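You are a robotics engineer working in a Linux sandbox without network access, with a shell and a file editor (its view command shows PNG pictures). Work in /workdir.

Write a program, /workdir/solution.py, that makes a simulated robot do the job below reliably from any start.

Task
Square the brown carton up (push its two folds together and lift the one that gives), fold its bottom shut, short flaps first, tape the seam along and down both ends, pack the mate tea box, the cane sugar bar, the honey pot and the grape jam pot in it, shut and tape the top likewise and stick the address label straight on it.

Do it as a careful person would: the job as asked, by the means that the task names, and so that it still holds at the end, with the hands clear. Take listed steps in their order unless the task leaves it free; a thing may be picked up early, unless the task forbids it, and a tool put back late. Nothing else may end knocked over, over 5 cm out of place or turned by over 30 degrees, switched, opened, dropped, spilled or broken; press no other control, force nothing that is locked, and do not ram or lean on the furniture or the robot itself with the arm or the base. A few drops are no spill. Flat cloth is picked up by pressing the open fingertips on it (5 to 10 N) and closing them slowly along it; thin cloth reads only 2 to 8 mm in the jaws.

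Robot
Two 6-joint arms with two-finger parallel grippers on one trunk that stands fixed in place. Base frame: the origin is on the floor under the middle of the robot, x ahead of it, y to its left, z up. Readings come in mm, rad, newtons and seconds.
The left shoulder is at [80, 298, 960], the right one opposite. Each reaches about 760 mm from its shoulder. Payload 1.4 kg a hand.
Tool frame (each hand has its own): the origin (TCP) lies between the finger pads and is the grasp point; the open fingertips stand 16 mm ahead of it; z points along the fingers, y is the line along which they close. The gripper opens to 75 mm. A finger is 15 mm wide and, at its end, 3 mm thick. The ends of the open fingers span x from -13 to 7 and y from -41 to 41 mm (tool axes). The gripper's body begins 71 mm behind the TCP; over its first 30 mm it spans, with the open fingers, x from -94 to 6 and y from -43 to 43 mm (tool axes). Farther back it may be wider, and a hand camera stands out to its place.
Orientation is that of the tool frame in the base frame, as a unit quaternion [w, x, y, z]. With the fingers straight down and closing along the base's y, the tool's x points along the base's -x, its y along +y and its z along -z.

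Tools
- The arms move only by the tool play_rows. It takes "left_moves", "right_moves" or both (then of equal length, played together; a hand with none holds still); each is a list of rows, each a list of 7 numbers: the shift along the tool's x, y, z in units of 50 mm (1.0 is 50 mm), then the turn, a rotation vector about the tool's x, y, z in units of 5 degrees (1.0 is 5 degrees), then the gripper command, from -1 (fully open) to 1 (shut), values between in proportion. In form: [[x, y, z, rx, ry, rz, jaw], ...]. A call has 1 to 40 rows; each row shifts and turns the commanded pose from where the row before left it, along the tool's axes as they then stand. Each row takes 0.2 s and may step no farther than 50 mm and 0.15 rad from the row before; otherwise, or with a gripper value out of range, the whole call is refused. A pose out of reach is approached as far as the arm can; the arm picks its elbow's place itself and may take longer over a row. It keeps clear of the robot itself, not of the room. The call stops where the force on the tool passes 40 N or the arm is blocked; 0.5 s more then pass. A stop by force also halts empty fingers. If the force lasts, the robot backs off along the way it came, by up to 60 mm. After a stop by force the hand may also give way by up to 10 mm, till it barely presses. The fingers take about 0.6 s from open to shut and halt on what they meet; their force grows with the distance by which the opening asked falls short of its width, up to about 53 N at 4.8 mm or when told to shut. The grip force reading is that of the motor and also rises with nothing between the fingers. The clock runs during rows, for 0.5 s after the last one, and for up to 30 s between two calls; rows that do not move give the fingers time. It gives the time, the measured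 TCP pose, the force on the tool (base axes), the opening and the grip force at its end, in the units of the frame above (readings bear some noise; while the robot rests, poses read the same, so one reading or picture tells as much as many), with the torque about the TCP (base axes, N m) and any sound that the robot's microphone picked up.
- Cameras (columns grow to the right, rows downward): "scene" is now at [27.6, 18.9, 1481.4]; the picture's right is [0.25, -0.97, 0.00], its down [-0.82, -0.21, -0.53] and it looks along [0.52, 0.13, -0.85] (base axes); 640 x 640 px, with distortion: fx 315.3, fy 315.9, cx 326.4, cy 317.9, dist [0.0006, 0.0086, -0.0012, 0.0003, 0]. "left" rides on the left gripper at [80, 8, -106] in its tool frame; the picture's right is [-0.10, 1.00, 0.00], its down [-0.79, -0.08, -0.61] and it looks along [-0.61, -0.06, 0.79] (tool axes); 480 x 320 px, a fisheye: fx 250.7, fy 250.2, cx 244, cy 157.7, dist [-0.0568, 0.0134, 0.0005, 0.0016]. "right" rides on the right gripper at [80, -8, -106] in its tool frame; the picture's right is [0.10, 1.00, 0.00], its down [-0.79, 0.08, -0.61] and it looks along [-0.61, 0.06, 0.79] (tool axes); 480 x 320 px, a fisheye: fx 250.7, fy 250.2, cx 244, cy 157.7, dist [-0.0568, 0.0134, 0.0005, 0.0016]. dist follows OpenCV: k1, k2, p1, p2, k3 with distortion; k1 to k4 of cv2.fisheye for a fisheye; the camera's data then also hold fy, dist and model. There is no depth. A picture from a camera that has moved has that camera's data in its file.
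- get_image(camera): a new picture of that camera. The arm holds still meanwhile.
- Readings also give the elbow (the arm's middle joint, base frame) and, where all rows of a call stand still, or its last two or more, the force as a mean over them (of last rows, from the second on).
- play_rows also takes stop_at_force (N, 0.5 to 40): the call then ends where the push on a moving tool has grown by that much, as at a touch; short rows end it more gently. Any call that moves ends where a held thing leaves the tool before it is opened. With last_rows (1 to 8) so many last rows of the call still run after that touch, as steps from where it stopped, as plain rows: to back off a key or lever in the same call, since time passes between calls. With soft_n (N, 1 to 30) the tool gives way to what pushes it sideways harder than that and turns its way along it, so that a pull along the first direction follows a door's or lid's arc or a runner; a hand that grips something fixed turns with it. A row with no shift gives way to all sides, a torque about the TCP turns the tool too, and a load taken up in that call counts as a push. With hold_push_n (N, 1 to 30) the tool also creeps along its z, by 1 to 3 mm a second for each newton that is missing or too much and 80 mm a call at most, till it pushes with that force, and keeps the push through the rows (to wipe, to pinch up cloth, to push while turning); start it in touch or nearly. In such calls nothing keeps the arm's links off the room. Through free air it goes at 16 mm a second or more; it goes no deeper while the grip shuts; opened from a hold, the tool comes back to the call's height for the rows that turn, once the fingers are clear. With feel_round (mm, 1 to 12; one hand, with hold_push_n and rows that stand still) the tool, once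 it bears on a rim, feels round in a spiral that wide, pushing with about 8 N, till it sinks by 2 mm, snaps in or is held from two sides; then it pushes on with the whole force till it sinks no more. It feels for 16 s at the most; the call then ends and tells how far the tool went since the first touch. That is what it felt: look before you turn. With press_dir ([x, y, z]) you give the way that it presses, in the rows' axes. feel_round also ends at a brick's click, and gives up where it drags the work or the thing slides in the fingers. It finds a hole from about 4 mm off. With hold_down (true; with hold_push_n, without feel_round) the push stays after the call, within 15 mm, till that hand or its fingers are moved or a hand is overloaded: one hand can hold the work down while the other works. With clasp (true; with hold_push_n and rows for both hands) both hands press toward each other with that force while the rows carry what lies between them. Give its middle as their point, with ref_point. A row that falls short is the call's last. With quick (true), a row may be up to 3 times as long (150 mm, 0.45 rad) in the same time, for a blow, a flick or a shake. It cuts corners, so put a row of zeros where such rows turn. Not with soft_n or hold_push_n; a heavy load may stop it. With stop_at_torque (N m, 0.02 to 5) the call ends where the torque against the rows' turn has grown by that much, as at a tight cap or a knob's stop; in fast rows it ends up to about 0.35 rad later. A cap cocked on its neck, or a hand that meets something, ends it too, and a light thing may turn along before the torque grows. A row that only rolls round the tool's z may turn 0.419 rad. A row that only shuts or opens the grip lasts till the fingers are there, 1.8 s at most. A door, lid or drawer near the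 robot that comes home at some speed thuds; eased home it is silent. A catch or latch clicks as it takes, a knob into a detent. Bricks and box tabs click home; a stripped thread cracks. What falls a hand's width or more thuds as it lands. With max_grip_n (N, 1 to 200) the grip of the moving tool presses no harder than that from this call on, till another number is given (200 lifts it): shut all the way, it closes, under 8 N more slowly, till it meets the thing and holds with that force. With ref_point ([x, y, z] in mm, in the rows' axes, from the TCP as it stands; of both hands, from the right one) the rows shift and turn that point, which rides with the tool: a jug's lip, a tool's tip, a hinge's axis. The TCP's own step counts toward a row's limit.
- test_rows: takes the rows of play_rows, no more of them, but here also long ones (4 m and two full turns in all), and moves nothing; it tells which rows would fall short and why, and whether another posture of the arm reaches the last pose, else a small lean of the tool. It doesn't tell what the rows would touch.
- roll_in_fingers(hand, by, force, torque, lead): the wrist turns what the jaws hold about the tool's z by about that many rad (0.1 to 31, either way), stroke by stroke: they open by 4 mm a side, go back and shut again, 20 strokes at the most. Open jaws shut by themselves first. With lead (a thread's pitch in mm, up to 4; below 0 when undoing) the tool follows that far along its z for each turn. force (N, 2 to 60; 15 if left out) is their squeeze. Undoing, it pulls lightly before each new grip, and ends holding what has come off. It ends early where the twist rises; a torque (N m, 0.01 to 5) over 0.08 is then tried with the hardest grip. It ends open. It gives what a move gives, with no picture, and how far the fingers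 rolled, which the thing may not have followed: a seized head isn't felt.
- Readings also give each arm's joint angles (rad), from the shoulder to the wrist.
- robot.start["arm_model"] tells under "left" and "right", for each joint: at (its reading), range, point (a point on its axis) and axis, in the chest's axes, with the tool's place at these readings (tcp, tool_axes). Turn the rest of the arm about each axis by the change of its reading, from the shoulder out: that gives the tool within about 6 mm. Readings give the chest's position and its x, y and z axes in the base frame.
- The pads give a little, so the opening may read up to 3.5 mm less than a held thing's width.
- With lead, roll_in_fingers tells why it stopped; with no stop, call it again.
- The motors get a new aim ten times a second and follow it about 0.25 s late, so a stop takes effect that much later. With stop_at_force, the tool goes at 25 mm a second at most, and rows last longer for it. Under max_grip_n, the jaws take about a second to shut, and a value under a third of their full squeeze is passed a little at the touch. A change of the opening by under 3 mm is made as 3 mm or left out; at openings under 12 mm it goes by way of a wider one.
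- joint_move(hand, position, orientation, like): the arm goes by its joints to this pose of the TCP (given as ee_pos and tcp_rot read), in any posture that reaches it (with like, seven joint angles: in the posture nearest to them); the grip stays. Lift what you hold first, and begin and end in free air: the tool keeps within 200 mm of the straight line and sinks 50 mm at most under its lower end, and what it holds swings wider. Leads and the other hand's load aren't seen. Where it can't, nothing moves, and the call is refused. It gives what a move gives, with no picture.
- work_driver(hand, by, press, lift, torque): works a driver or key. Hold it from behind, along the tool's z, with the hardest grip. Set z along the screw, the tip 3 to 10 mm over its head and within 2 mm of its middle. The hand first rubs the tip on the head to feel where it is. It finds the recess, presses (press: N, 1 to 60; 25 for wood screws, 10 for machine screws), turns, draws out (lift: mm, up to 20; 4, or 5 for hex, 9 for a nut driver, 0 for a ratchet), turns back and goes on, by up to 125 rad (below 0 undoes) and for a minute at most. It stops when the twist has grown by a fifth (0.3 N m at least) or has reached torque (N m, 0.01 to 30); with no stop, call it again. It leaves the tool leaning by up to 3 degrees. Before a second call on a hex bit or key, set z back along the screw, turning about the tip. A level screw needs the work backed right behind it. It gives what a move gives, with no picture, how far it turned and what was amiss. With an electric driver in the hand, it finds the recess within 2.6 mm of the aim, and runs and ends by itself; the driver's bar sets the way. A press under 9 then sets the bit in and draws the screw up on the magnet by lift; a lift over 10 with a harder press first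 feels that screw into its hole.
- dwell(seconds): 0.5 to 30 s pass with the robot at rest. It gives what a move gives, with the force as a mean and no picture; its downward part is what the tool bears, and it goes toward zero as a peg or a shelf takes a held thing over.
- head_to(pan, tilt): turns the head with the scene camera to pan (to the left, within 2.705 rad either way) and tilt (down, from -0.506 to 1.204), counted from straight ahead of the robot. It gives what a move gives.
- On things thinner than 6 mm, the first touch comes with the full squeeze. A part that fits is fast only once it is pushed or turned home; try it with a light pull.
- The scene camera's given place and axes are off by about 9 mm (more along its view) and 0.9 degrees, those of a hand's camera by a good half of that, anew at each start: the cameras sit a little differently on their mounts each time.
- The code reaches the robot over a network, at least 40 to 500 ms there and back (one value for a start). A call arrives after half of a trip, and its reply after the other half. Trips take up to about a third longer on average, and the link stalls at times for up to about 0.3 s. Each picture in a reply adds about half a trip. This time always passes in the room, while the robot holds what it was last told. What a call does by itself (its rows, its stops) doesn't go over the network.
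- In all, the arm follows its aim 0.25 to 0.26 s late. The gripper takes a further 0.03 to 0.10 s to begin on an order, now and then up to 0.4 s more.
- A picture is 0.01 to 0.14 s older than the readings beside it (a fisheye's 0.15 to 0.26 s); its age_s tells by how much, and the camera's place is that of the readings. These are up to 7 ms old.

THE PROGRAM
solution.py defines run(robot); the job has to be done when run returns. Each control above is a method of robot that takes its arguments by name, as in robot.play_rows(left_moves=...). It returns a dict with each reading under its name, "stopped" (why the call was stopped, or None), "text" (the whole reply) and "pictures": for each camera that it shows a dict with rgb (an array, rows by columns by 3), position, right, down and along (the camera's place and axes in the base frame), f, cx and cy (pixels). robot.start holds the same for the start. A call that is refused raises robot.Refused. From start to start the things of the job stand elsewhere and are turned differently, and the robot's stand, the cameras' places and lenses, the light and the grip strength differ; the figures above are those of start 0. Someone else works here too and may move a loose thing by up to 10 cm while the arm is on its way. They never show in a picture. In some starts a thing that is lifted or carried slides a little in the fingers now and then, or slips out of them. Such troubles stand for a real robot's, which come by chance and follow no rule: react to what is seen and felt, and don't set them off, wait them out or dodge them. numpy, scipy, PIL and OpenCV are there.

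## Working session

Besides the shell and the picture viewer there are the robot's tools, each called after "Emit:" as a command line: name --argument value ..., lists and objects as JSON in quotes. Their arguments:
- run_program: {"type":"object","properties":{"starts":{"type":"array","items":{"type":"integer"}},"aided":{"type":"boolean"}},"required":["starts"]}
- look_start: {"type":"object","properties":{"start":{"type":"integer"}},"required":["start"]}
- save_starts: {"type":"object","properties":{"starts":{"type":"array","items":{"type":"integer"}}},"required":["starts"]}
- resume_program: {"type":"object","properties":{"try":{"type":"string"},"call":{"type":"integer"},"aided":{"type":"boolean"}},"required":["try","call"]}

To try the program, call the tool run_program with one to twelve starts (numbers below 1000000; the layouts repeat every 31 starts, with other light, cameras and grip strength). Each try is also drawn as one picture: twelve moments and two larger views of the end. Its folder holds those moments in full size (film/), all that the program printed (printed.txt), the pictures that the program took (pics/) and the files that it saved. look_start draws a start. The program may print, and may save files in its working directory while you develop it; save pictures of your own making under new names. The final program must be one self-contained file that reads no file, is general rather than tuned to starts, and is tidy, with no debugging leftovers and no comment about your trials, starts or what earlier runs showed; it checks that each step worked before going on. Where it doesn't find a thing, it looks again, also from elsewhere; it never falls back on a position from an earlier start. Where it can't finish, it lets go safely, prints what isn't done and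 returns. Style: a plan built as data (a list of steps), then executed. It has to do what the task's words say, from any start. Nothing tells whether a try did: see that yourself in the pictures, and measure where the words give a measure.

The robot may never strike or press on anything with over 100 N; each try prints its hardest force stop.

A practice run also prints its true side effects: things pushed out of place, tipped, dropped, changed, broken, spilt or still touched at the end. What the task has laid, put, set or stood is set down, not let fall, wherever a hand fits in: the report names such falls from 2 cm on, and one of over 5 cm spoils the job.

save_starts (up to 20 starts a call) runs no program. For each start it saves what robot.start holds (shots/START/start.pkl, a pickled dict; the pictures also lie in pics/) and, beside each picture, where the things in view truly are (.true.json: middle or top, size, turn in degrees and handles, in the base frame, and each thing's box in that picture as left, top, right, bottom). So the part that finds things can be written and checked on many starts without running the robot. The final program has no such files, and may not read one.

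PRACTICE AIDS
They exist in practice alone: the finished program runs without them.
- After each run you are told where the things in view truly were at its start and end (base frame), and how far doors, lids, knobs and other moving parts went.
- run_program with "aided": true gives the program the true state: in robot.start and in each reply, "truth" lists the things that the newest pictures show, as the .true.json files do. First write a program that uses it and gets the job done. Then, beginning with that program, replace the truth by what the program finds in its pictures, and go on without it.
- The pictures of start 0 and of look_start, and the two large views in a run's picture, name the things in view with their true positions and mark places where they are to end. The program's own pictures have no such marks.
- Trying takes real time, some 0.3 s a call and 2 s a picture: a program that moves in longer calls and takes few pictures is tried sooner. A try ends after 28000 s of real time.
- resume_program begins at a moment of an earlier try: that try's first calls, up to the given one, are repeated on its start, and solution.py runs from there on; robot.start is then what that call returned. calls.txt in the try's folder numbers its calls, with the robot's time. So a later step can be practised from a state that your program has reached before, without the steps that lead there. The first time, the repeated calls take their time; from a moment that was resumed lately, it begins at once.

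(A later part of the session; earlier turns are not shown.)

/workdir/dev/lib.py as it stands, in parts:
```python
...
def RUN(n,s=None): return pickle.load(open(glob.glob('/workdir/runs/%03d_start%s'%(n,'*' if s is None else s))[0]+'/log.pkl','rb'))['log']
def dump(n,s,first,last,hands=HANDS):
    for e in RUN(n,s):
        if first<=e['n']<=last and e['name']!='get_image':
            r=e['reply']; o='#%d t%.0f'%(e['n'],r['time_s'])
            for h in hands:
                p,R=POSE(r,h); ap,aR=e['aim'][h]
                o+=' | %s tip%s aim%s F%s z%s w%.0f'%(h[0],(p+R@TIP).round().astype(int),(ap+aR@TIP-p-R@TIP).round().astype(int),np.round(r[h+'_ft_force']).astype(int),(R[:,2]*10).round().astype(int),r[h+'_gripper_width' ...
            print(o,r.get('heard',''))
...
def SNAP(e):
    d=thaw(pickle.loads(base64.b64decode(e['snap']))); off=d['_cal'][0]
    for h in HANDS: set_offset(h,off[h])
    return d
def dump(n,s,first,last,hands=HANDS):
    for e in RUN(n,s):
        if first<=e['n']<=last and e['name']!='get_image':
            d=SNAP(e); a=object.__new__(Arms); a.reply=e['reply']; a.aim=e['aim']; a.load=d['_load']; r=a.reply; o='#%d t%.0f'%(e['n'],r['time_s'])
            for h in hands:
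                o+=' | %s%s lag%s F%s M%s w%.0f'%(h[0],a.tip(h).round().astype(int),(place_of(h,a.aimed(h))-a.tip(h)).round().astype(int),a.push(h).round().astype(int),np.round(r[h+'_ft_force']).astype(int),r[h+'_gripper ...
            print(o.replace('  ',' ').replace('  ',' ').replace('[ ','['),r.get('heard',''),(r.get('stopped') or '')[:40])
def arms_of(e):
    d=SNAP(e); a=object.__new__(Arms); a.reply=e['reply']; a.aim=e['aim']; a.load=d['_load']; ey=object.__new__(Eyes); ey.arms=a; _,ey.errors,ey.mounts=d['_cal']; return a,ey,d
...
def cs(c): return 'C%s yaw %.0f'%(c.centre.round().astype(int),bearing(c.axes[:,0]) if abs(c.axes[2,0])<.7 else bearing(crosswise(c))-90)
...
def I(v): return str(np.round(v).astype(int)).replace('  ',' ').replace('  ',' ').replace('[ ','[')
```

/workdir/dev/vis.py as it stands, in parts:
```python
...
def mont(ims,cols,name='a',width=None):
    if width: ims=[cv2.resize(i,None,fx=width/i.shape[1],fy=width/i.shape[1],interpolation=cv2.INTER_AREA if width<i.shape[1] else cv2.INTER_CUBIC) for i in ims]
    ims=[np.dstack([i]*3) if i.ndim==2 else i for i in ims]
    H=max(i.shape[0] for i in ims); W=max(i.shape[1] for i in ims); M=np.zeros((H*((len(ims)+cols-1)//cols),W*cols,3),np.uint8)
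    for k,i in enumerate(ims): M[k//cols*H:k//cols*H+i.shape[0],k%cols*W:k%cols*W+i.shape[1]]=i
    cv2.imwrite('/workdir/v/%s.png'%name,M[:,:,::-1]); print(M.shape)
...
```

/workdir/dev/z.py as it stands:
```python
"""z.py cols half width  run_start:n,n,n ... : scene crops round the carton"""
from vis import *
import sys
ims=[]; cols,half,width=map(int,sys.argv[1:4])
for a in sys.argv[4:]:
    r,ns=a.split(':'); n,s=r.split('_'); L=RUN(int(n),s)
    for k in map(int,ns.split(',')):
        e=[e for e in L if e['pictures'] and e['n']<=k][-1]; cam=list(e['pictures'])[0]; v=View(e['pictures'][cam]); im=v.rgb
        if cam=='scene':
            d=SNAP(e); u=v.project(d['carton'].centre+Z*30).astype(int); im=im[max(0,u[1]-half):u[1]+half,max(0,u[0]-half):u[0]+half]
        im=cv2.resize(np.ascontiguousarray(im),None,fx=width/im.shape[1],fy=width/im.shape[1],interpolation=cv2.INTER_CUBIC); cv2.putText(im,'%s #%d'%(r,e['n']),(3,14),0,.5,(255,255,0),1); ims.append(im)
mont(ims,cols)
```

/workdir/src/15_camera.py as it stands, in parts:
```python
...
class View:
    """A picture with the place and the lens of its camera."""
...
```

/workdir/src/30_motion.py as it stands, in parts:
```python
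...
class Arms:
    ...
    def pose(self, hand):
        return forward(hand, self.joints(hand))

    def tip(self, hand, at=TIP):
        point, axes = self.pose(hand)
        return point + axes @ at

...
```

```bash
cd /workdir; cat runs/107_start20/out.txt | cut -c1-220 | tail -50
```

```text
#426 find jam scene [455 -398    0] 0.75 [-5  0  0]
#426 find label scene [679 274  12] 0.95 [1 3 0]
#426 find gun scene [522 -497   38] 0.39 [0  6 -2]
== #426 take_stock_again done t=1002 cpu 2
#427 find jam scene [455 -398    0] 0.76 [-5  0  0]
#429 confirm jam right [459 -398    0] 1.00 [-1  0  0]
#431 confirm jam right [459 -400    0] 1.00 [-1 -2  0]
#452 TROUBLE pack the jam: the jam met something on its way down [('succeeds', 2632), ('pack', 2621), ('pack', 2364), ('set_down', 2332)]
#456 MOVED grape jam pot [ 461. -397.  838.] -> [ 463. -398.  769.] 0 since 455
== #461 free_hands done t=1077 cpu 0
#462 LOOK 194/0.93 C[449 -18 793] yaw -77 up [ 0  0 57] corner 90 U[ 0  1 -6  4] L[90 90 90 90] ERR [-4 -1  0] -2 -0 [-1  2 -5  6] 
#463 find jam scene [455 -399    0] 0.77 [-5  0  0]
#463 find label scene [679 274  12] 0.95 [1 3 0]
#463 find gun scene [522 -497   38] 0.40 [0  6 -2]
== #463 take_stock_again done t=1077 cpu 2
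#464 find jam scene [456 -399    0] 0.75 [-4  0  0]
#466 confirm jam right [457 -399    0] 1.00 [-3  0  0]
#468 confirm jam right [458 -399    0] 1.00 [-2  0  0]
#480 MOVED grape jam pot [ 456. -397.  794.] -> [ 459. -399.  774.] 0 since 479
#486 find jam scene [452 -398    0] 0.75 [-5 -1  0]
#488 confirm jam right [456 -398    0] 1.00 [-1 -1  0]
#490 confirm jam right [456 -400    0] 1.00 [-1 -3  0]
#509 TROUBLE pack the jam: the jam met something on its way down [('succeeds', 2632), ('pack', 2621), ('pack', 2364), ('set_down', 2332)]
#513 MOVED grape jam pot [ 456. -396.  835.] -> [ 459. -398.  768.] 0 since 512
== #518 free_hands done t=1186 cpu 0
#519 LOOK 194/0.93 C[449 -16 793] yaw -77 up [ 0  0 57] corner 90 U[ 0  0 -6  4] L[90 90 90 90] ERR [-4 -1  0] -2 -0 [ 0  2 -5  6] 
#520 find jam scene [452 -398    0] 0.74 [-6  0  0]
#520 find label scene [679 274  12] 0.95 [1 3 0]
#520 find gun scene [522 -498   37] 0.39 [0  6 -3]
== #520 take_stock_again done t=1186 cpu 2
#521 find jam scene [452 -398    0] 0.74 [-6  0  0]
#523 confirm jam right [457 -399    0] 1.00 [-1 -1  0]
#525 confirm jam right [456 -401    0] 1.00 [-2 -3  0]
#544 TROUBLE pack the jam: the jam met something on its way down [('succeeds', 2632), ('pack', 2621), ('pack', 2364), ('set_down', 2332)]
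#548 MOVED grape jam pot [ 459. -398.  839.] -> [ 458. -398.  770.] 0 since 547
== #553 free_hands done t=1258 cpu 0
#554 LOOK 192/0.93 C[449 -15 793] yaw -77 up [ 0  0 57] corner 90 U[ 0  1 -6  5] L[90 90 90 90] ERR [-4 -1  0] -2 -0 [-1  2 -4  6] 
#555 find jam scene [453 -399    0] 0.75 [-5  0  0]
#555 find label scene [679 274  12] 0.95 [1 3 0]
#555 find gun scene [522 -498   38] 0.38 [-1  6 -2]
== #555 take_stock_again done t=1258 cpu 2
#556 find jam scene [453 -399    0] 0.74 [-5  0  0]
#558 confirm jam right [457 -399    0] 1.00 [-1  0  0]
#560 confirm jam right [457 -401    0] 1.00 [-1 -2  0]
#569 MOVED grape jam pot [ 457. -399.  832.] -> [ 662. -173.  763.] 0 since 568
#569 STOP stopped in row 23 (right hand): the held thing left the tool; the commanded pose is now the measured one
#569 HEARD thud
#569 TROUBLE pack the jam: stopped in row 23 (right hand): the held thing left the tool; the commanded pose is now the measured one [('travel', 524), ('_p', 2662), ('play', 461), ('send', 474)]
== #574 free_hands done t=1301 cpu 0
GAVE UP pack the jam
```

```bash
cd /workdir; sed -n '/^#17[0-9]/,/^#225/p' runs/107_start5/out.txt | cut -c1-200 | head -50; cd dev; OMP_NUM_THREADS=1 python3 - <<'EOF'
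from vis import *
dump(107,5,183,206,['right'])
L=RUN(107,5)
ims=[]
for e in L:
    if e['pictures'] and 200<e['n']<222:
        cam=list(e['pictures'])[0]; print(e['n'],cam); ims.append(View(e['pictures'][cam]).rgb)
mont([ims[0],ims[2]],2,width=700)
EOF
```

```text
#177 LOOK 273/0.95 274/0.95 C[448 -17 868] yaw -29 up [ 0  0 57] corner 90 U[90 82 35 51] L[0 0 0 0] ERR [-1  0  1] -0 -0 [ 3 -5  0 -1] 
== #177 turn_for_taping done t=441 cpu 4
#178 find gun scene [524 -500   38] 0.42 [3  7 -2]
== #182 ready_gun done t=457 cpu 0
#196 LOOK 146/0.94 C[443 -24 868] yaw -27 up [ 0  0 57] corner 90 U[92 92 88 86] L[0 0 0 0] ERR [-2  0  1] 0 0 [ 2  2 -1 -4] l[-79  11  55] F[ 3  -1 -15] w51
#197 STOP stopped in row 19 (right hand): the held thing left the tool; the commanded pose is now the measured one
#197 HEARD thud
#197 TROUBLE tape the bottom: stopped in row 19 (right hand): the held thing left the tool; the commanded pose is now the measured one [('travel', 524), ('_p', 2662), ('play', 461), ('send', 474)]
== #206 free_hands done t=510 cpu 0
#208 LOOK 273/0.94 C[456 -32 868] yaw -27 up [ 0  0 57] corner 90 U[92 84 52 54] L[0 0 0 0] ERR [ 0 -1  1] 0 0 [ 5 -3  0  1] l[-378  330  148] F[-10  -1   5] w75
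#209 find tea scene [576 330   2] 0.90 [-4  1 -1]
#209 find sugar scene [395 321  38] 0.77 [-2  3 -1]
#209 find honey scene [360 -394    0] 0.95 [-2 -1  0]
#209 find jam scene [630 -318    0] 0.76 [-6  2  0]
#209 find label scene [687 105   9] 0.85 [-2  1  0]
#209 find gun scene [745 -277   76] 0.15 [556 148 -69]
== #209 take_stock_again done t=511 cpu 3
#211 find gun scene [744 -277   76] 0.14 [556 148 -69]
#214 find gun right [741 -274   89] 0.16 [552 150 -56]
#217 find gun left [697 -258  129] 0.01 [508 167 -16]
#220 find gun right [424 -229  338] 0.00 [-332   62 -104]
#223 find gun left [677  63 188] 0.00 [-78 354 106]
#225 find gun left [417 -273    0] 0.00 [-339   18  -82]
#183 t462 | r[262 -441 1028] lag[-5 1 7] F[0 1 1] M[2 0 -3] w22  
#184 t465 | r[262 -441 1028] lag[-5 1 7] F[0 0 2] M[0 0 -3] w22  
#185 t467 | r[262 -440 1028] lag[-5 0 7] F[0 0 2] M[1 -1 -4] w22  
#186 t468 | r[262 -440 1028] lag[-5 0 7] F[0 0 2] M[1 0 -4] w22  
#187 t469 | r[262 -440 1028] lag[-5 0 7] F[0 0 2] M[1 0 -3] w22  
#188 t470 | r[262 -440 1028] lag[-5 0 7] F[0 0 2] M[1 -1 -4] w22  
#189 t472 | r[262 -440 1028] lag[-5 0 7] F[0 0 2] M[0 0 -3] w22  
#190 t473 | r[262 -440 1028] lag[-5 0 7] F[0 0 2] M[0 0 -4] w22  
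#191 t475 | r[262 -440 1028] lag[-5 0 7] F[0 0 2] M[0 1 -3] w22  
#192 t477 | r[262 -440 1028] lag[-5 0 7] F[0 0 2] M[0 -1 -4] w22  
#193 t478 | r[262 -440 1028] lag[-5 0 7] F[0 0 2] M[1 0 -4] w22  
#194 t480 | r[262 -440 1028] lag[-5 0 7] F[0 0 2] M[1 0 -4] w22  
#195 t481 | r[262 -440 1028] lag[-5 0 7] F[0 0 2] M[0 0 -4] w22  
#197 t489 | r[601 -89 1202] lag[1 2 -5] F[-1 0 -6] M[0 0 1] w0 thud stopped in row 19 (right hand): the held
#198 t490 | r[601 -89 1202] lag[0 0 0] F[0 0 0] M[1 0 0] w0  
#199 t492 | r[601 -89 1202] lag[0 0 0] F[0 0 0] M[0 0 1] w0  
#200 t494 | r[579 -131 1234] lag[-3 -2 6] F[-1 -1 0] M[-4 1 -2] w0  
#201 t497 | r[579 -131 1234] lag[-3 -2 6] F[-1 -1 0] M[0 0 -2] w0  
#202 t498 | r[579 -131 1235] lag[-3 -2 6] F[-1 -1 0] M[0 0 0] w0  
#203 t501 | r[579 -131 1235] lag[-3 -2 6] F[-1 -1 0] M[0 0 -1] w0  
#204 t502 | r[579 -131 1234] lag[0 0 1] F[0 0 0] M[0 0 0] w0  
#205 t507 | r[262 -441 1030] lag[-2 1 0] F[0 0 0] M[1 0 1] w0  
#206 t511 | r[262 -441 1030] lag[-2 1 0] F[0 0 0] M[0 0 0] w0  
208 scene
209 scene
211 scene
214 right
217 left
220 right
(700, 1400, 3)
```

View /workdir/v/a.png

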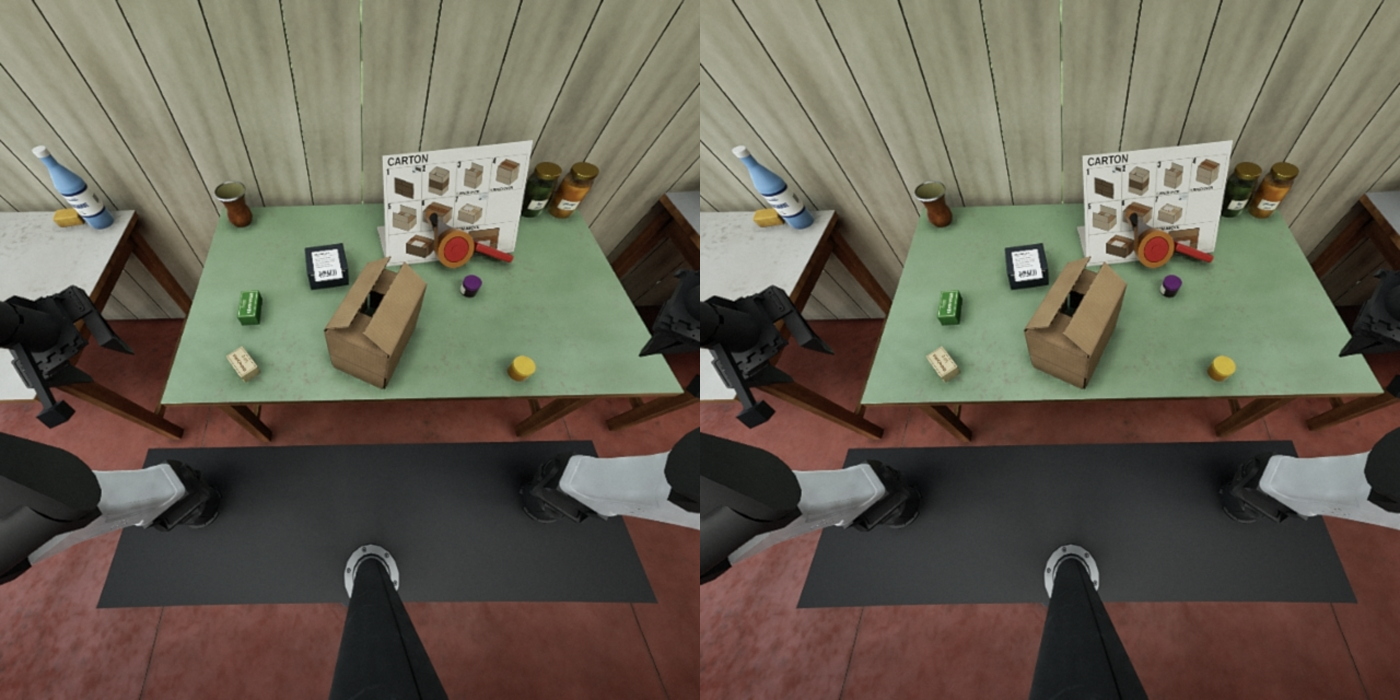

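```bash
cd /workdir; grep -H "held thing left" runs/*/out.txt | grep STOP | cut -c1-110; echo; for s in 2 25; do grep -B3 -A14 "STOP stopped in row.*held thing" runs/107_start$s/out.txt | cut -c1-170; done; cat src/62_gun_plans.py
```

```text
runs/045_start5/out.txt:#178 STOP stopped in row 10 (right hand): the held thing left the tool; the commanded 
runs/045_start5/out.txt:#186 STOP stopped in row 3 (right hand): the held thing left the tool; the commanded p
runs/103_start0/out.txt:#358 STOP stopped in row 5 (right hand): the held thing left the tool; the commanded p
runs/103_start0/out.txt:#407 STOP stopped in row 1 (right hand): the held thing left the tool; the commanded p
runs/103_start0/out.txt:#477 STOP stopped in row 1 (right hand): the held thing left the tool; the commanded p
runs/105_start0/out.txt:#80 STOP stopped in row 6 (right hand): the held thing left the tool; the commanded po
runs/107_start2/out.txt:#37 STOP stopped in row 9 (right hand): the held thing left the tool; the commanded po
runs/107_start20/out.txt:#569 STOP stopped in row 23 (right hand): the held thing left the tool; the commanded
runs/107_start25/out.txt:#78 STOP stopped in row 6 (right hand): the held thing left the tool; the commanded p
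runs/107_start5/out.txt:#197 STOP stopped in row 19 (right hand): the held thing left the tool; the commanded 

#31 find gun scene [488 -357    0] 0.56 [7 -2 -2]
== #31 survey done t=74 cpu 10
#32 find gun scene [488 -357    0] 0.55 [7 -1 -2]
#37 STOP stopped in row 9 (right hand): the held thing left the tool; the commanded pose is now the measured one
#37 TROUBLE lay the tape gun ready: stopped in row 9 (right hand): the held thing left the tool; the commanded pose is now the measured one [('travel', 524), ('_p', 2662)
== #42 free_hands done t=106 cpu 0
#43 LOOK 286/0.97 C[440  19 745] yaw -66 up [-52 -24   0] corner 2 U[0 0 0 0] L[0 0 0 0] ERR [ 1 -3 -2] 0 0 [0 0 0 0] 
#44 find tea scene [327 489  93] 0.82 [-2 -1  0]
#44 find sugar scene [511 493 105] 0.89 [-1  1 -1]
#44 find honey scene [552 -252    0] 0.84 [-1 -2  0]
#44 find jam scene [366 -206    0] 0.66 [-2  0  0]
#44 find label scene [397 321  -3] 0.77 [-3  1  0]
#44 find gun scene [518 -479   27] 0.50 [6  1 -2]
== #44 take_stock_again done t=106 cpu 1
#45 find gun scene [518 -479   27] 0.50 [6  1 -2]
#58 find gun scene [525 -505   41] 0.49 [6 2 1]
== #58 turn_gun done t=136 cpu 1
#59 find tea scene [327 489  94] 0.82 [-2 -1  1]
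#70 confirm honey right [635 -242    0] 1.00 [-5 -1  0]
#72 confirm honey right [636 -243    0] 1.00 [-4 -2  0]
#78 MOVED honey pot [ 640. -240.  763.] -> [ 639. -250.  763.] 0 since 77
#78 STOP stopped in row 6 (right hand): the held thing left the tool; the commanded pose is now the measured one
#78 TROUBLE make room for the work: stopped in row 6 (right hand): the held thing left the tool; the commanded pose is now the measured one [('take_goods', 2321), ('_p', 
== #83 free_hands done t=166 cpu 0
#84 LOOK 419/0.93 C[486 -29 747] yaw -108 up [-55  17   0] corner 4 U[0 0 0 0] L[0 0 0 0] ERR [-2  1  0] 1 2 [0 0 0 0] 
#85 find tea scene [401 310   1] 0.64 [-4  2  0]
#85 find sugar scene [492 358 112] 0.79 [-3  4  1]
#85 find honey scene [636 -248    0] 0.70 [-3  2  0]
#85 find jam scene [439 -259    0] 0.74 [-3  1  0]
#85 find label scene [607 289  29] 0.88 [-2  4  0]
#85 find gun scene [525 -499   37] 0.44 [5  8 -3]
== #85 take_stock_again done t=166 cpu 2
#86 find honey scene [636 -248    0] 0.72 [-3  2  0]
#88 confirm honey right [634 -251    0] 1.00 [-5 -1  0]
#90 confirm honey right [635 -251    0] 1.00 [-4 -1  0]
#103 MOVED honey pot [ 608. -314.  794.] -> [ 609. -314.  773.] 0 since 102
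# ---------------------------------------------------------------- ways of handling the tape gun
# The gun's frame has its origin in the roller, x away from the handle and y toward the roll.

ROLLER, HUB = 12.0, vec(-104, 65, 0)
GUN_BALLS = np.array([(*(HUB + heading(angle) * 30 + Z * side), 24) for angle in range(0, 360, 60) for side in (-6, 6)]
                     + [(x, 34.5, 0, 16) for x in range(-274, -169, 25)] + [(-45, 28, z, 10) for z in (-14, 14)])
END = LENGTH / 2 + CARD / 2
TOP = HEIGHT / 2 + CARD
TAIL, HOLD_PLACE = 48.0, -78.0


class GunGrip:
    """How the right hand holds the gun: its fingertips and axes in the gun's frame, and the gun's parts in the hand's."""

    name, weight = "gun", 4.6

    def __init__(self, tip, axes):
        self.tip, self.axes = tip, axes
        self.at, self.centre = self.in_hand(vec(0, 0, 0)), self.in_hand(vec(-120, 55, 0))
        self.balls = np.column_stack([self.in_hand(GUN_BALLS[:, :3]), GUN_BALLS[:, 3]])

    def in_hand(self, points):
        return (points - self.tip) @ self.axes + TIP

    def is_held(self, opening):
        return 17 < opening < 27

    def slid(self, change):
        return GunGrip(self.tip + change[:3], from_rotvec(change[3:] * DEG) @ self.axes)


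GUN_GRIPS = CARRYING_GRIP, TAPING_GRIP = (GunGrip(vec(-194, 34.5, -16), pointing(0, 15)),
                                          GunGrip(vec(-181, 34.5, -16), pointing(0, 10, 0, 180)))


def tape_edges(eye):
    """The edges of the tape on the roll and round the roller: those at its sides, and those below."""
    sides, below = [], []
    for middle, radius, span in ((HUB, 53, 65), (vec(0, 0, 0), ROLLER, 130)):
        lowest = bearing(eye - middle) + np.arccos(radius / norm((eye - middle)[:2])) / DEG
        point, *arc = middle + heading(lowest - np.r_[0, np.linspace(20, span, 9)]) * radius
        sides += [line(a + Z * side, b + Z * side, a) for a, b in zip(arc, arc[1:]) for side in (-24, 24)]
        below.append(line(point - Z * 20, point + Z * 20, middle, 5))
    return np.vstack(sides), np.vstack(below)


def fit_grip(view, point, axes, grip):
    """How the scene picture shows the upright gun to sit in a hand at this pose, and how much of the tape's edges shows."""
    images = view.tones[..., 2] + view.tones[..., 0], view.tones[..., 0] - view.tones[..., 1]
    parts = tape_edges(grip.tip + grip.axes @ ((view.position - point) @ axes - TIP))

    def model(change):
        seat = grip.slid(change)
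        return [(view, image, np.stack([point + seat.in_hand(edges[:, 0]) @ axes.T,
                                        *[edges[:, k] @ seat.axes @ axes.T for k in (1, 2)]], 1))
                for image, edges in zip(images, parts)]

    def evidence(change):
        falls = [np.clip(sample(image, at - out * 1.5) - sample(image, at + out * 1.5), -0.5, 0.5)
                 for _, image, edges in model(change) for at, out in [across(view, edges)]]
        return np.nansum(np.concatenate(falls)) - ((change / spread) ** 2).sum() / 4

    spread = vec(6, 1.5, 4, 0.7, 2.5, 0.7)
    first = max(np.column_stack(grid(range(-15, 16, 3), [0], range(-9, 10, 3), [0], range(-7, 8), [0])), key=evidence)
    change, trust = refine(model, np.zeros(6), spread, (2, 2), first=first)
    return grip.slid(change), trust.mean()


def tape_shows(carton, view):
    """Whether the tape's colour shows along the shut carton's seam and down its near end."""
    lanes = vec(-12, -6, 6, 12, -58, -50, 50, 58)
    spots = [carton.place(x, lanes, TOP) for x in range(-100, 101, 25)] + [carton.place(-END, lanes, TOP - z) for z in (12, 26)]
    orange = sample(view.tones, view.project(np.array(spots))) @ vec(1, -1, 0)
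    return (orange[:, :4].mean(1) - orange[:, 4:].mean(1) < 0.08).sum() < 2


def level_gun(pose, high=0):
    """The roller's place and the gun's axes as it lies at a pose on the table, or hangs above it."""
    return vec(*pose[:2], TABLE + 29 + high) - rot_z(pose[2]) @ HUB, rot_z(pose[2])


def gun_path(grip, pose, obstacles):
    """The right hand's path down to the lying gun."""
    stops = [level_gun(pose, high) for high in (65, 30, 0)]
    return Path("right", [(point, axes @ grip.axes, obstacles, 0) for point, axes in stops], 50, grip.at, roomy=10)


def regrip_pose(home, obstacles):
    """A pose near the gun's own at which the hand can take it both ways round."""
    def crowding(pose):
        point, axes = level_gun(pose)
        room = min((thing.distance(point + GUN_BALLS[:, :3] @ axes.T) - GUN_BALLS[:, 3]).min() for thing in obstacles)
        reach = min(inverse("right", point, axes @ grip.axes, grip.at)[1] for grip in GUN_GRIPS)
        return strain(reach, room, 40) + norm(pose - home) / 150 + abs(pose[1] + 500) / 60

    poses = sorted(np.column_stack(grid(range(480, 621, 20), range(-520, -299, 20), range(20, 71, 10))), key=crowding)
    return cheapest(((effort([gun_path(grip, pose, obstacles) for grip in GUN_GRIPS]) + crowding(pose), pose)
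                     for pose in poses), 1.5, 30)


def gun_axes(carton, pitch):
    """The gun upright over the seam, its roller lower than its handle by `pitch`."""
    return rot_z(bearing(carton.axes[:, 0])) @ rot_y(pitch) @ rot_x(90)


STROKE = ((END + 55, TOP + 45, 80), (END + 45, TOP - TAIL, 86), (END + ROLLER, TOP - TAIL, 86), (END + ROLLER, TOP, 86),
          (END - 10, TOP + ROLLER, 80), (40, TOP + ROLLER, 80), (-40, TOP + ROLLER, 50), (-END + 10, TOP + ROLLER, 38),
          (-END - 2 * ROLLER, TOP, 35), (-END - ROLLER, TOP - TAIL, 35), (-END - ROLLER, TOP - TAIL, 65),
          (-END - 40, TOP + 40, 55))


def taping_paths(carton, obstacles):
    """The gun's stroke, the left hand's hold across the seam at its start, and its hold beside it at its end."""
    shut, grip = carton.shut(), TAPING_GRIP
    near, more = obstacles + shut.boxes(work=range(4, 8)), vec(-8, -4, 0, 4, 8)
    stroke = Path("right", [(shut.place(x, 0, z), gun_axes(shut, pitch + more) @ grip.axes, near, abs(more) / 10)
                            for x, z, pitch in STROKE], 22, grip.at, grip.balls, stride=50, roomy=10)
    stroke.pitches = [pitch + more[pick] for (_, _, pitch), pick in zip(STROKE, stroke.picks)]
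    tilt, roll = grid((10, 20, 30, 40), (0, 180))
    axes, clear = pointing(bearing(shut.axes[:, 0]), tilt, 0, roll), [stroke.balls(step) for step in range(6)]
    gap = FLAP / 2 * (np.sin(carton.upper[3] * DEG) - np.sin(carton.upper[2] * DEG))
    across = Path("left", [(shut.place(HOLD_PLACE, gap * part, TOP + high), axes, near + clear, abs(tilt - 30) / 30)
                           for high, part in ((95, 1), (64, 1), (50, 1), (2, 0))], FULL_OPENING, rigid=True, roomy=30)
    tilt, lean, roll, place = grid(range(0, 46, 15), range(-45, 1, 15), range(-135, 181, 45), range(-30, 71, 25))
    axes, clear = pointing(bearing(shut.axes[:, 0]), tilt, lean, roll), [stroke.balls(step) for step in range(7, 11)]
    beside = Path("left", [(shut.place(place, 50, TOP + high), axes, near + clear, abs(lean) / 80 + tilt / 50)
                           for high in (45, 2)], 0, rigid=True, roomy=35)
    return effort([stroke, across, beside]), stroke, across, beside


def taping_place(carton, things):
    """The place near this one where the shut carton is taped most easily."""
    places = [carton.but(centre=vec(x, y, carton.centre[2]), axes=rot_z(bearing(vec(x, y, 0) - arm_base("left")) + turn))
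              for x, y, turn in zip(*grid(range(450, 531, 20), range(-70, 31, 25), (6, 11)))]
    places.sort(key=lambda place: things.crowding(place, 60, 95) + norm(place.centre - carton.centre) / 150)
    return cheapest(((taping_paths(place, FLOOR + things)[0] + tight(place.room(things)), place) for place in places), 4, 14)
```

```bash
cd /workdir; cat src/74_tape_steps.py
```

```text
# ---------------------------------------------------------------- steps with the tape gun

HOLDING = ((44, 1, 75), (38, 2.5, 75), (31, 4.5, 71), (23, 7.5, 64), (14, 11, 57), (5, 14, 52), (2, 15, 52))

def take_gun(job, grip):
    arms = job.arms
    path = gun_path(grip, job.poses["gun"], job.everything("gun"))
    sound((path.strain,), "take the tape gun")
    arms.begin({"right": path.q[0]}, job.everything(), 56)
    arms.play({"right": path.q[1:]}, 12)
    arms.settle({"right": path.q[-1]}, 2.5)
    arms.grip(0, "right")
    if not grip.is_held(arms.opening("right")):
        raise Trouble("the fingers missed the tape gun")
    arms.load["right"], job.gun_home = grip, job.poses["gun"] if job.gun_home is None else job.gun_home
    arms.play({"right": path.q[1::-1]}, 12)


def lay_gun(job, pose):
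    arms, grip = job.arms, job.arms.load["right"]
    path = gun_path(grip, pose, job.everything())
    arms.begin({"right": path.q[0]}, job.everything())
    arms.play({"right": [path.q[1], backed("right", path.q[2], -Z * 2)]}, 8)
    job.poses["gun"], arms.load["right"] = pose, None
    arms.play({"right": path.q[2]}, 6)
    arms.relax("right")
    arms.grip(56, "right")
    arms.play({"right": path.q[1::-1]}, 15)


def move_gun(job, goal):
    """Carries the lying gun to a pose, unless it lies about there."""
    def is_there():
        pose = job.locate("gun")
        return norm(pose[:2] - goal[:2]) < 25 and abs(wrap(pose[2] - goal[2])) < 12

    if not is_there():
        take_gun(job, CARRYING_GRIP)
        lay_gun(job, goal)
        if not is_there():
            raise Trouble("the tape gun does not lie as it should")


def turn_gun(job):
    """Lays the gun out of the way, and so that the hand can take it the way round that taping needs."""
    pose, = sound(regrip_pose(job.poses["gun"], job.everything("gun")[1:]), "turn the tape gun")
    move_gun(job, pose)
    job.gun_ready = pose


def put_gun_aside(job):
    if job.arms.load["right"]:
        lay_gun(job, job.gun_ready)


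def put_gun_back(job):
    move_gun(job, job.gun_home)


def turn_for_taping(job):
    job.carton = job.carton.facing()
    if taping_paths(job.carton, FLOOR + job.around())[0] > 5:
        slide_to(job, *sound(taping_place(job.carton, job.around()), "tape the carton"))


def ready_gun(job):
    if effort([gun_path(TAPING_GRIP, job.locate("gun"), job.everything("gun"))]) > 10:
        turn_gun(job)
    take_gun(job, TAPING_GRIP)


def pressing(carton, q, down, along=0.0, aside=0.0):
    """The command under which the left hand bears on the carton's top, as far as its soft wrist can."""
    inward = unit((carton.centre - place_of("left", q)) * vec(1, 1, 0))
    command = loaded("left", q, (inward / 5 - Z) * down + carton.axes @ vec(along, aside, 0))
    return q + (command - q) * min(1, 100 / norm(place_of("left", command) - place_of("left", q)))


def hold_shut(job):
    """The left hand straddles the seam and presses both long flaps flat; gives its posture.

    The steeper flap shoves the hand aside and so gets steeper still, and therefore the hand is steered against that."""
    arms = job.arms
    for _ in range(3):
        carton = job.carton
        _, across, _ = sound(taping_paths(carton, FLOOR + job.around()), "tape the seam")
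        arms.begin({"left": across.q[0]}, job.everything(), min(FULL_OPENING, max(52, carton.seam_gap() + 24)))
        arms.play({"left": across.q[1]}, 12)
        arms.settle({"left": across.q[1]})
        arms.play({"left": across.q[2]}, 8)
        bias = np.clip((carton.upper[2] - carton.upper[3]) / 5, -3, 3)
        for high, force, opening in HOLDING:
            q = backed("left", across.q[3], carton.axes @ vec(0, bias, high - 2))
            off = (arms.tip("left") - carton.centre) @ carton.axes[:, 1] - bias
            arms.asked["left"] = min(arms.asked["left"], opening)
            arms.play({"left": pressing(carton, q, force, aside=np.clip(-0.2 * off, -0.5 - force / 6, 0.5 + force / 6))}, 6)
        job.carton = job.eyes.carton([carton.shut(86)]).folded({0: 90, 1: 90})
        off = (arms.tip("left") - job.carton.centre) @ job.carton.axes
        if min(job.carton.upper[2:]) > 70 and abs(off[1]) < 19 and off[2] < TOP + 10:
            return backed("left", across.q[3], job.carton.place(HOLD_PLACE, off[1], TOP + 2) - place_of("left", across.q[3]))
        arms.relax("left")
        arms.shift({"left": Z * 80})
        job.look_at_carton()
    raise Trouble("the long flaps would not stay under the hand")


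class Roller:
    """Rolls the gun over the carton, while the left hand may hold that against a share of the push."""

    def __init__(self, arms, carton):
        self.arms, self.carton, self.hold = arms, carton, None
        self.x = self.z = self.fed_at = None
        self.cut = False

    def to(self, x, z, pitch, push=vec(0, 0, 0)):
        arms, carton, grip = self.arms, self.carton, self.arms.load["right"]
        q = inverse("right", carton.place(x, 0, z), gun_axes(carton, pitch) @ grip.axes, grip.at)[0]
        paths = {"right": loaded("right", q, carton.axes @ push, grip.at)}
        if self.hold:
            posture, down, share = self.hold
            paths["left"] = pressing(carton, posture, down, -push[0] * share)
        arms.play(paths, 7)
        self.x, y, self.z = (arms.tip("right", grip.at) - carton.centre) @ carton.axes
        sounds = arms.sounds()
        self.fed_at, self.cut = self.x if "rip" in sounds else self.fed_at, self.cut or "snap" in sounds
        if norm(vec(self.x - x, y, self.z - z)) > 28:
            raise Trouble("the roller left its track")
        if self.cut and (self.x > 0 or self.z > TOP - TAIL + 14):
            raise Trouble("the tape tore")

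    def along_top(self, x, pitch):
        self.to(x, self.z, pitch, -Z * 9 - X)
        if self.fed_at - self.x > 70:
            raise Trouble("the tape does not stick to the top")


def sight_gun(job, posture):
    """Holds the gun upright over the carton and finds how it truly sits in the hand."""
    arms = job.arms
    arms.travel("right", posture, job.everything())
    grip, arms.load["right"] = arms.load["right"], None
    view, arms.load["right"] = job.eyes.look(), grip
    seen, shown = fit_grip(view, *arms.pose("right"), grip)
    if shown > 0.2:
        arms.load["right"] = seen


def tape_seam(job):
    """Lays one strip up the far end of the carton, along its seam and down its near end, and cuts it off."""
    arms = job.arms
    hold = hold_shut(job)
    carton = job.carton = job.carton.shut()
    stroke, _, beside = sound(taping_paths(carton, FLOOR + job.around()), "tape the seam")
    pitches, along, roller = stroke.pitches, carton.axes[:, 0], Roller(arms, carton)
    sight_gun(job, stroke.q[0])
    arms.play({"right": stroke.q[1]}, 12)
    arms.sounds()
    roller.to(END + ROLLER - 4, TOP - TAIL, pitches[2], -X / 2)
    roller.hold = hold, 15, 1
    for force in (3, 6):
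        roller.to(roller.x, TOP - TAIL, pitches[2], -X * force)
    for z in np.linspace(TOP - TAIL, TOP - 12, 4)[1:]:
        roller.to(roller.x, z, pitches[2], Z - X * 6)
    if roller.fed_at is None:
        raise Trouble("the tape did not take hold")
    edge = roller.x - 5
    roller.to(edge + 5, TOP + 1, pitches[3], -X * 1.5)
    roller.to(edge, TOP + ROLLER + 4, pitches[3] - 3, -X)
    roller.to(edge - 16, TOP + ROLLER - 2, pitches[4], -X - Z)
    roller.to(edge - 18, TOP + ROLLER - 4, pitches[4], -X / 2 - Z * 2.5)
    for x in (edge - 20, 75, 52, 30):
        roller.along_top(x, pitches[5])
    roller.hold = None
    arms.relax("left")
    arms.shift({"left": Z * 60 - along * 40})
    arms.park("left", job.everything())
    for x in (5, -20, -45, -70):
        roller.along_top(x, np.interp(x, (-END + 10, -40, 40), pitches[7:4:-1]))
    arms.travel("left", beside.q[0], job.everything(), 0)
    arms.play({"left": [beside.q[1], pressing(carton, beside.q[1], 6)]}, 8)
    roller.hold = beside.q[1], 13, 0.5
    roller.to(-END + 14, roller.z, pitches[7], -Z * 6 - X)
    roller.to(-END - 4, roller.z + 2, pitches[8], -X - Z)
    roller.to(-END - ROLLER - 6, roller.z - 4, pitches[8], -X)
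    roller.to(-END - ROLLER + 2, TOP - 16, pitches[9], -Z)
    for z, force in zip(np.linspace(TOP - 16, TOP - TAIL, 4), (4, 6, 6, 6)):
        roller.to(roller.x, z, pitches[9], X * force - Z)
    for pitch in np.arange(pitches[9] + 8, pitches[10] + 17, 6):
        roller.to(roller.x, TOP - TAIL, pitch, X * 6 - Z)
        if roller.cut:
            break
    else:
        raise Trouble("the tape was not cut")
    roller.to(roller.x - 14, TOP - TAIL, pitch)
    arms.relax(*HANDS)
    arms.shift({"left": Z * 50, "right": Z * 15 - along * 25})
    arms.travel("right", stroke.q[-1], job.everything())
    if not tape_shows(job.look_at_carton(), job.eyes.look()):
        raise Trouble("the tape does not lie all along the seam")
    job.carton = job.carton.shut()


def note_bottom_taped(job):
    """From here on the carton's upper end is the one that is still open."""
    job.carton = job.carton.half_round(0)
```

```bash
cd /workdir; grep -n "MOVED\|== #" runs/107_start20/out.txt | sed -n '/set_on_bottom/,$p' | cut -c1-170 | head -40; cd dev; OMP_NUM_THREADS=1 python3 - <<'EOF'
from vis import *
dump(107,20,440,455,['right'])
L=RUN(107,20)
e=[e for e in L if e['n']==451][0]; d=SNAP(e); c=d['carton']; print(cs(c))
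for e in L:
    if 443<=e['n']<=452:
        a,ey,d=arms_of(e); 
        if d['_load']['right']: print(e['n'],I((a.tip('right',d['_load']['right'].centre)-c.centre)@c.axes), I(a.pose('right')[1][:,2]@c.axes*100), I(a.pose('right')[1][:,1]@c.axes*100))
print([k for k in L[-1]['reply'] if 'tru' in k])
EOF
python3 z.py 2 90 600 107_20:425,462
```

```text
110:== #290 set_on_bottom done t=727 cpu 3
112:== #300 bring_within_reach done t=753 cpu 4
116:#323 MOVED mate tea box [491. -61. 808.] -> [492. -62. 774.] 6 since 322
119:== #329 pack done t=809 cpu 2
123:#354 MOVED cane sugar bar [440. -79. 800.] -> [440. -81. 773.] 11 since 353
124:#360 MOVED mate tea box [499. -62. 768.] -> [509. -61. 768.] 0 since 359
127:== #363 pack done t=872 cpu 4
131:#385 MOVED honey pot [419.  47. 811.] -> [418.  49. 782.] 1 since 384
132:#386 MOVED honey pot [418.  49. 782.] -> [419.  45. 775.] 2 since 385
135:== #391 pack done t=931 cpu 5
140:#419 MOVED grape jam pot [ 461. -397.  836.] -> [ 460. -398.  766.] 1 since 418
141:== #424 free_hands done t=1002 cpu 0
146:== #426 take_stock_again done t=1002 cpu 2
151:#456 MOVED grape jam pot [ 461. -397.  838.] -> [ 463. -398.  769.] 0 since 455
152:== #461 free_hands done t=1077 cpu 0
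157:== #463 take_stock_again done t=1077 cpu 2
161:#480 MOVED grape jam pot [ 456. -397.  794.] -> [ 459. -399.  774.] 0 since 479
166:#513 MOVED grape jam pot [ 456. -396.  835.] -> [ 459. -398.  768.] 0 since 512
167:== #518 free_hands done t=1186 cpu 0
172:== #520 take_stock_again done t=1186 cpu 2
177:#548 MOVED grape jam pot [ 459. -398.  839.] -> [ 458. -398.  770.] 0 since 547
178:== #553 free_hands done t=1258 cpu 0
183:== #555 take_stock_again done t=1258 cpu 2
187:#569 MOVED grape jam pot [ 457. -399.  832.] -> [ 662. -173.  763.] 0 since 568
191:== #574 free_hands done t=1301 cpu 0
#440 t1035 | r[468 39 976] lag[1 4 -1] F[1 1 -2] M[2 1 1] w51  
#441 t1037 | r[467 39 930] lag[2 4 8] F[0 0 0] M[3 2 0] w51  
#442 t1038 | r[467 41 932] lag[2 4 6] F[0 0 0] M[1 1 -1] w51  
#443 t1040 | r[467 41 900] lag[3 3 -1] F[1 1 -2] M[-1 0 -1] w51  
#444 t1041 | r[467 42 894] lag[2 2 -1] F[1 0 -2] M[3 2 -2] w51  
#445 t1042 | r[468 40 863] lag[2 3 -2] F[1 1 -2] M[1 1 0] w51  
#446 t1044 | r[467 41 856] lag[2 3 -2] F[1 1 -2] M[1 0 1] w51  
#447 t1045 | r[469 43 827] lag[1 0 -5] F[1 1 -3] M[0 0 1] w51  
#448 t1046 | r[470 47 826] lag[-2 -5 -11] F[2 1 -4] M[-2 -2 2] w51  
#449 t1048 | r[470 47 825] lag[-4 -10 -17] F[2 0 -5] M[-4 -2 4] w51  
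#450 t1049 | r[469 45 823] lag[-6 -13 -22] F[2 0 -7] M[-3 -4 4] w51  
#451 t1050 | r[469 44 823] lag[-8 -16 -27] F[2 0 -8] M[-1 -2 4] w51  
#452 t1052 | r[473 46 800] lag[-2 -2 -16] F[3 2 -7] M[-3 -4 4] w51  
#453 t1053 | r[473 45 803] lag[3 4 3] F[1 1 -1] M[3 -1 -1] w51  
#454 t1059 | r[474 43 1008] lag[0 3 1] F[0 0 -1] M[-1 -1 -1] w51  
#455 t1066 | r[460 -403 842] lag[0 -2 -1] F[1 -1 -2] M[0 0 0] w51  
C[449 -18 793] yaw -77
443 [-49 31 102] [-41 27 -87] [-28 -95 -17]
444 [-50 31 97] [-41 28 -87] [-28 -95 -17]
445 [-48 32 65] [-41 27 -87] [-28 -95 -17]
446 [-49 31 59] [-41 27 -87] [-28 -95 -17]
447 [-51 34 29] [-41 28 -87] [-28 -95 -17]
448 [-54 35 28] [-43 29 -86] [-28 -95 -18]
449 [-54 35 27] [-44 29 -85] [-28 -94 -18]
450 [-52 34 26] [-42 28 -86] [-28 -94 -18]
451 [-52 33 25] [-42 28 -86] [-28 -94 -17]
452 [-53 38 3] [-43 29 -85] [-28 -94 -18]
[]
(600, 1200, 3)
```

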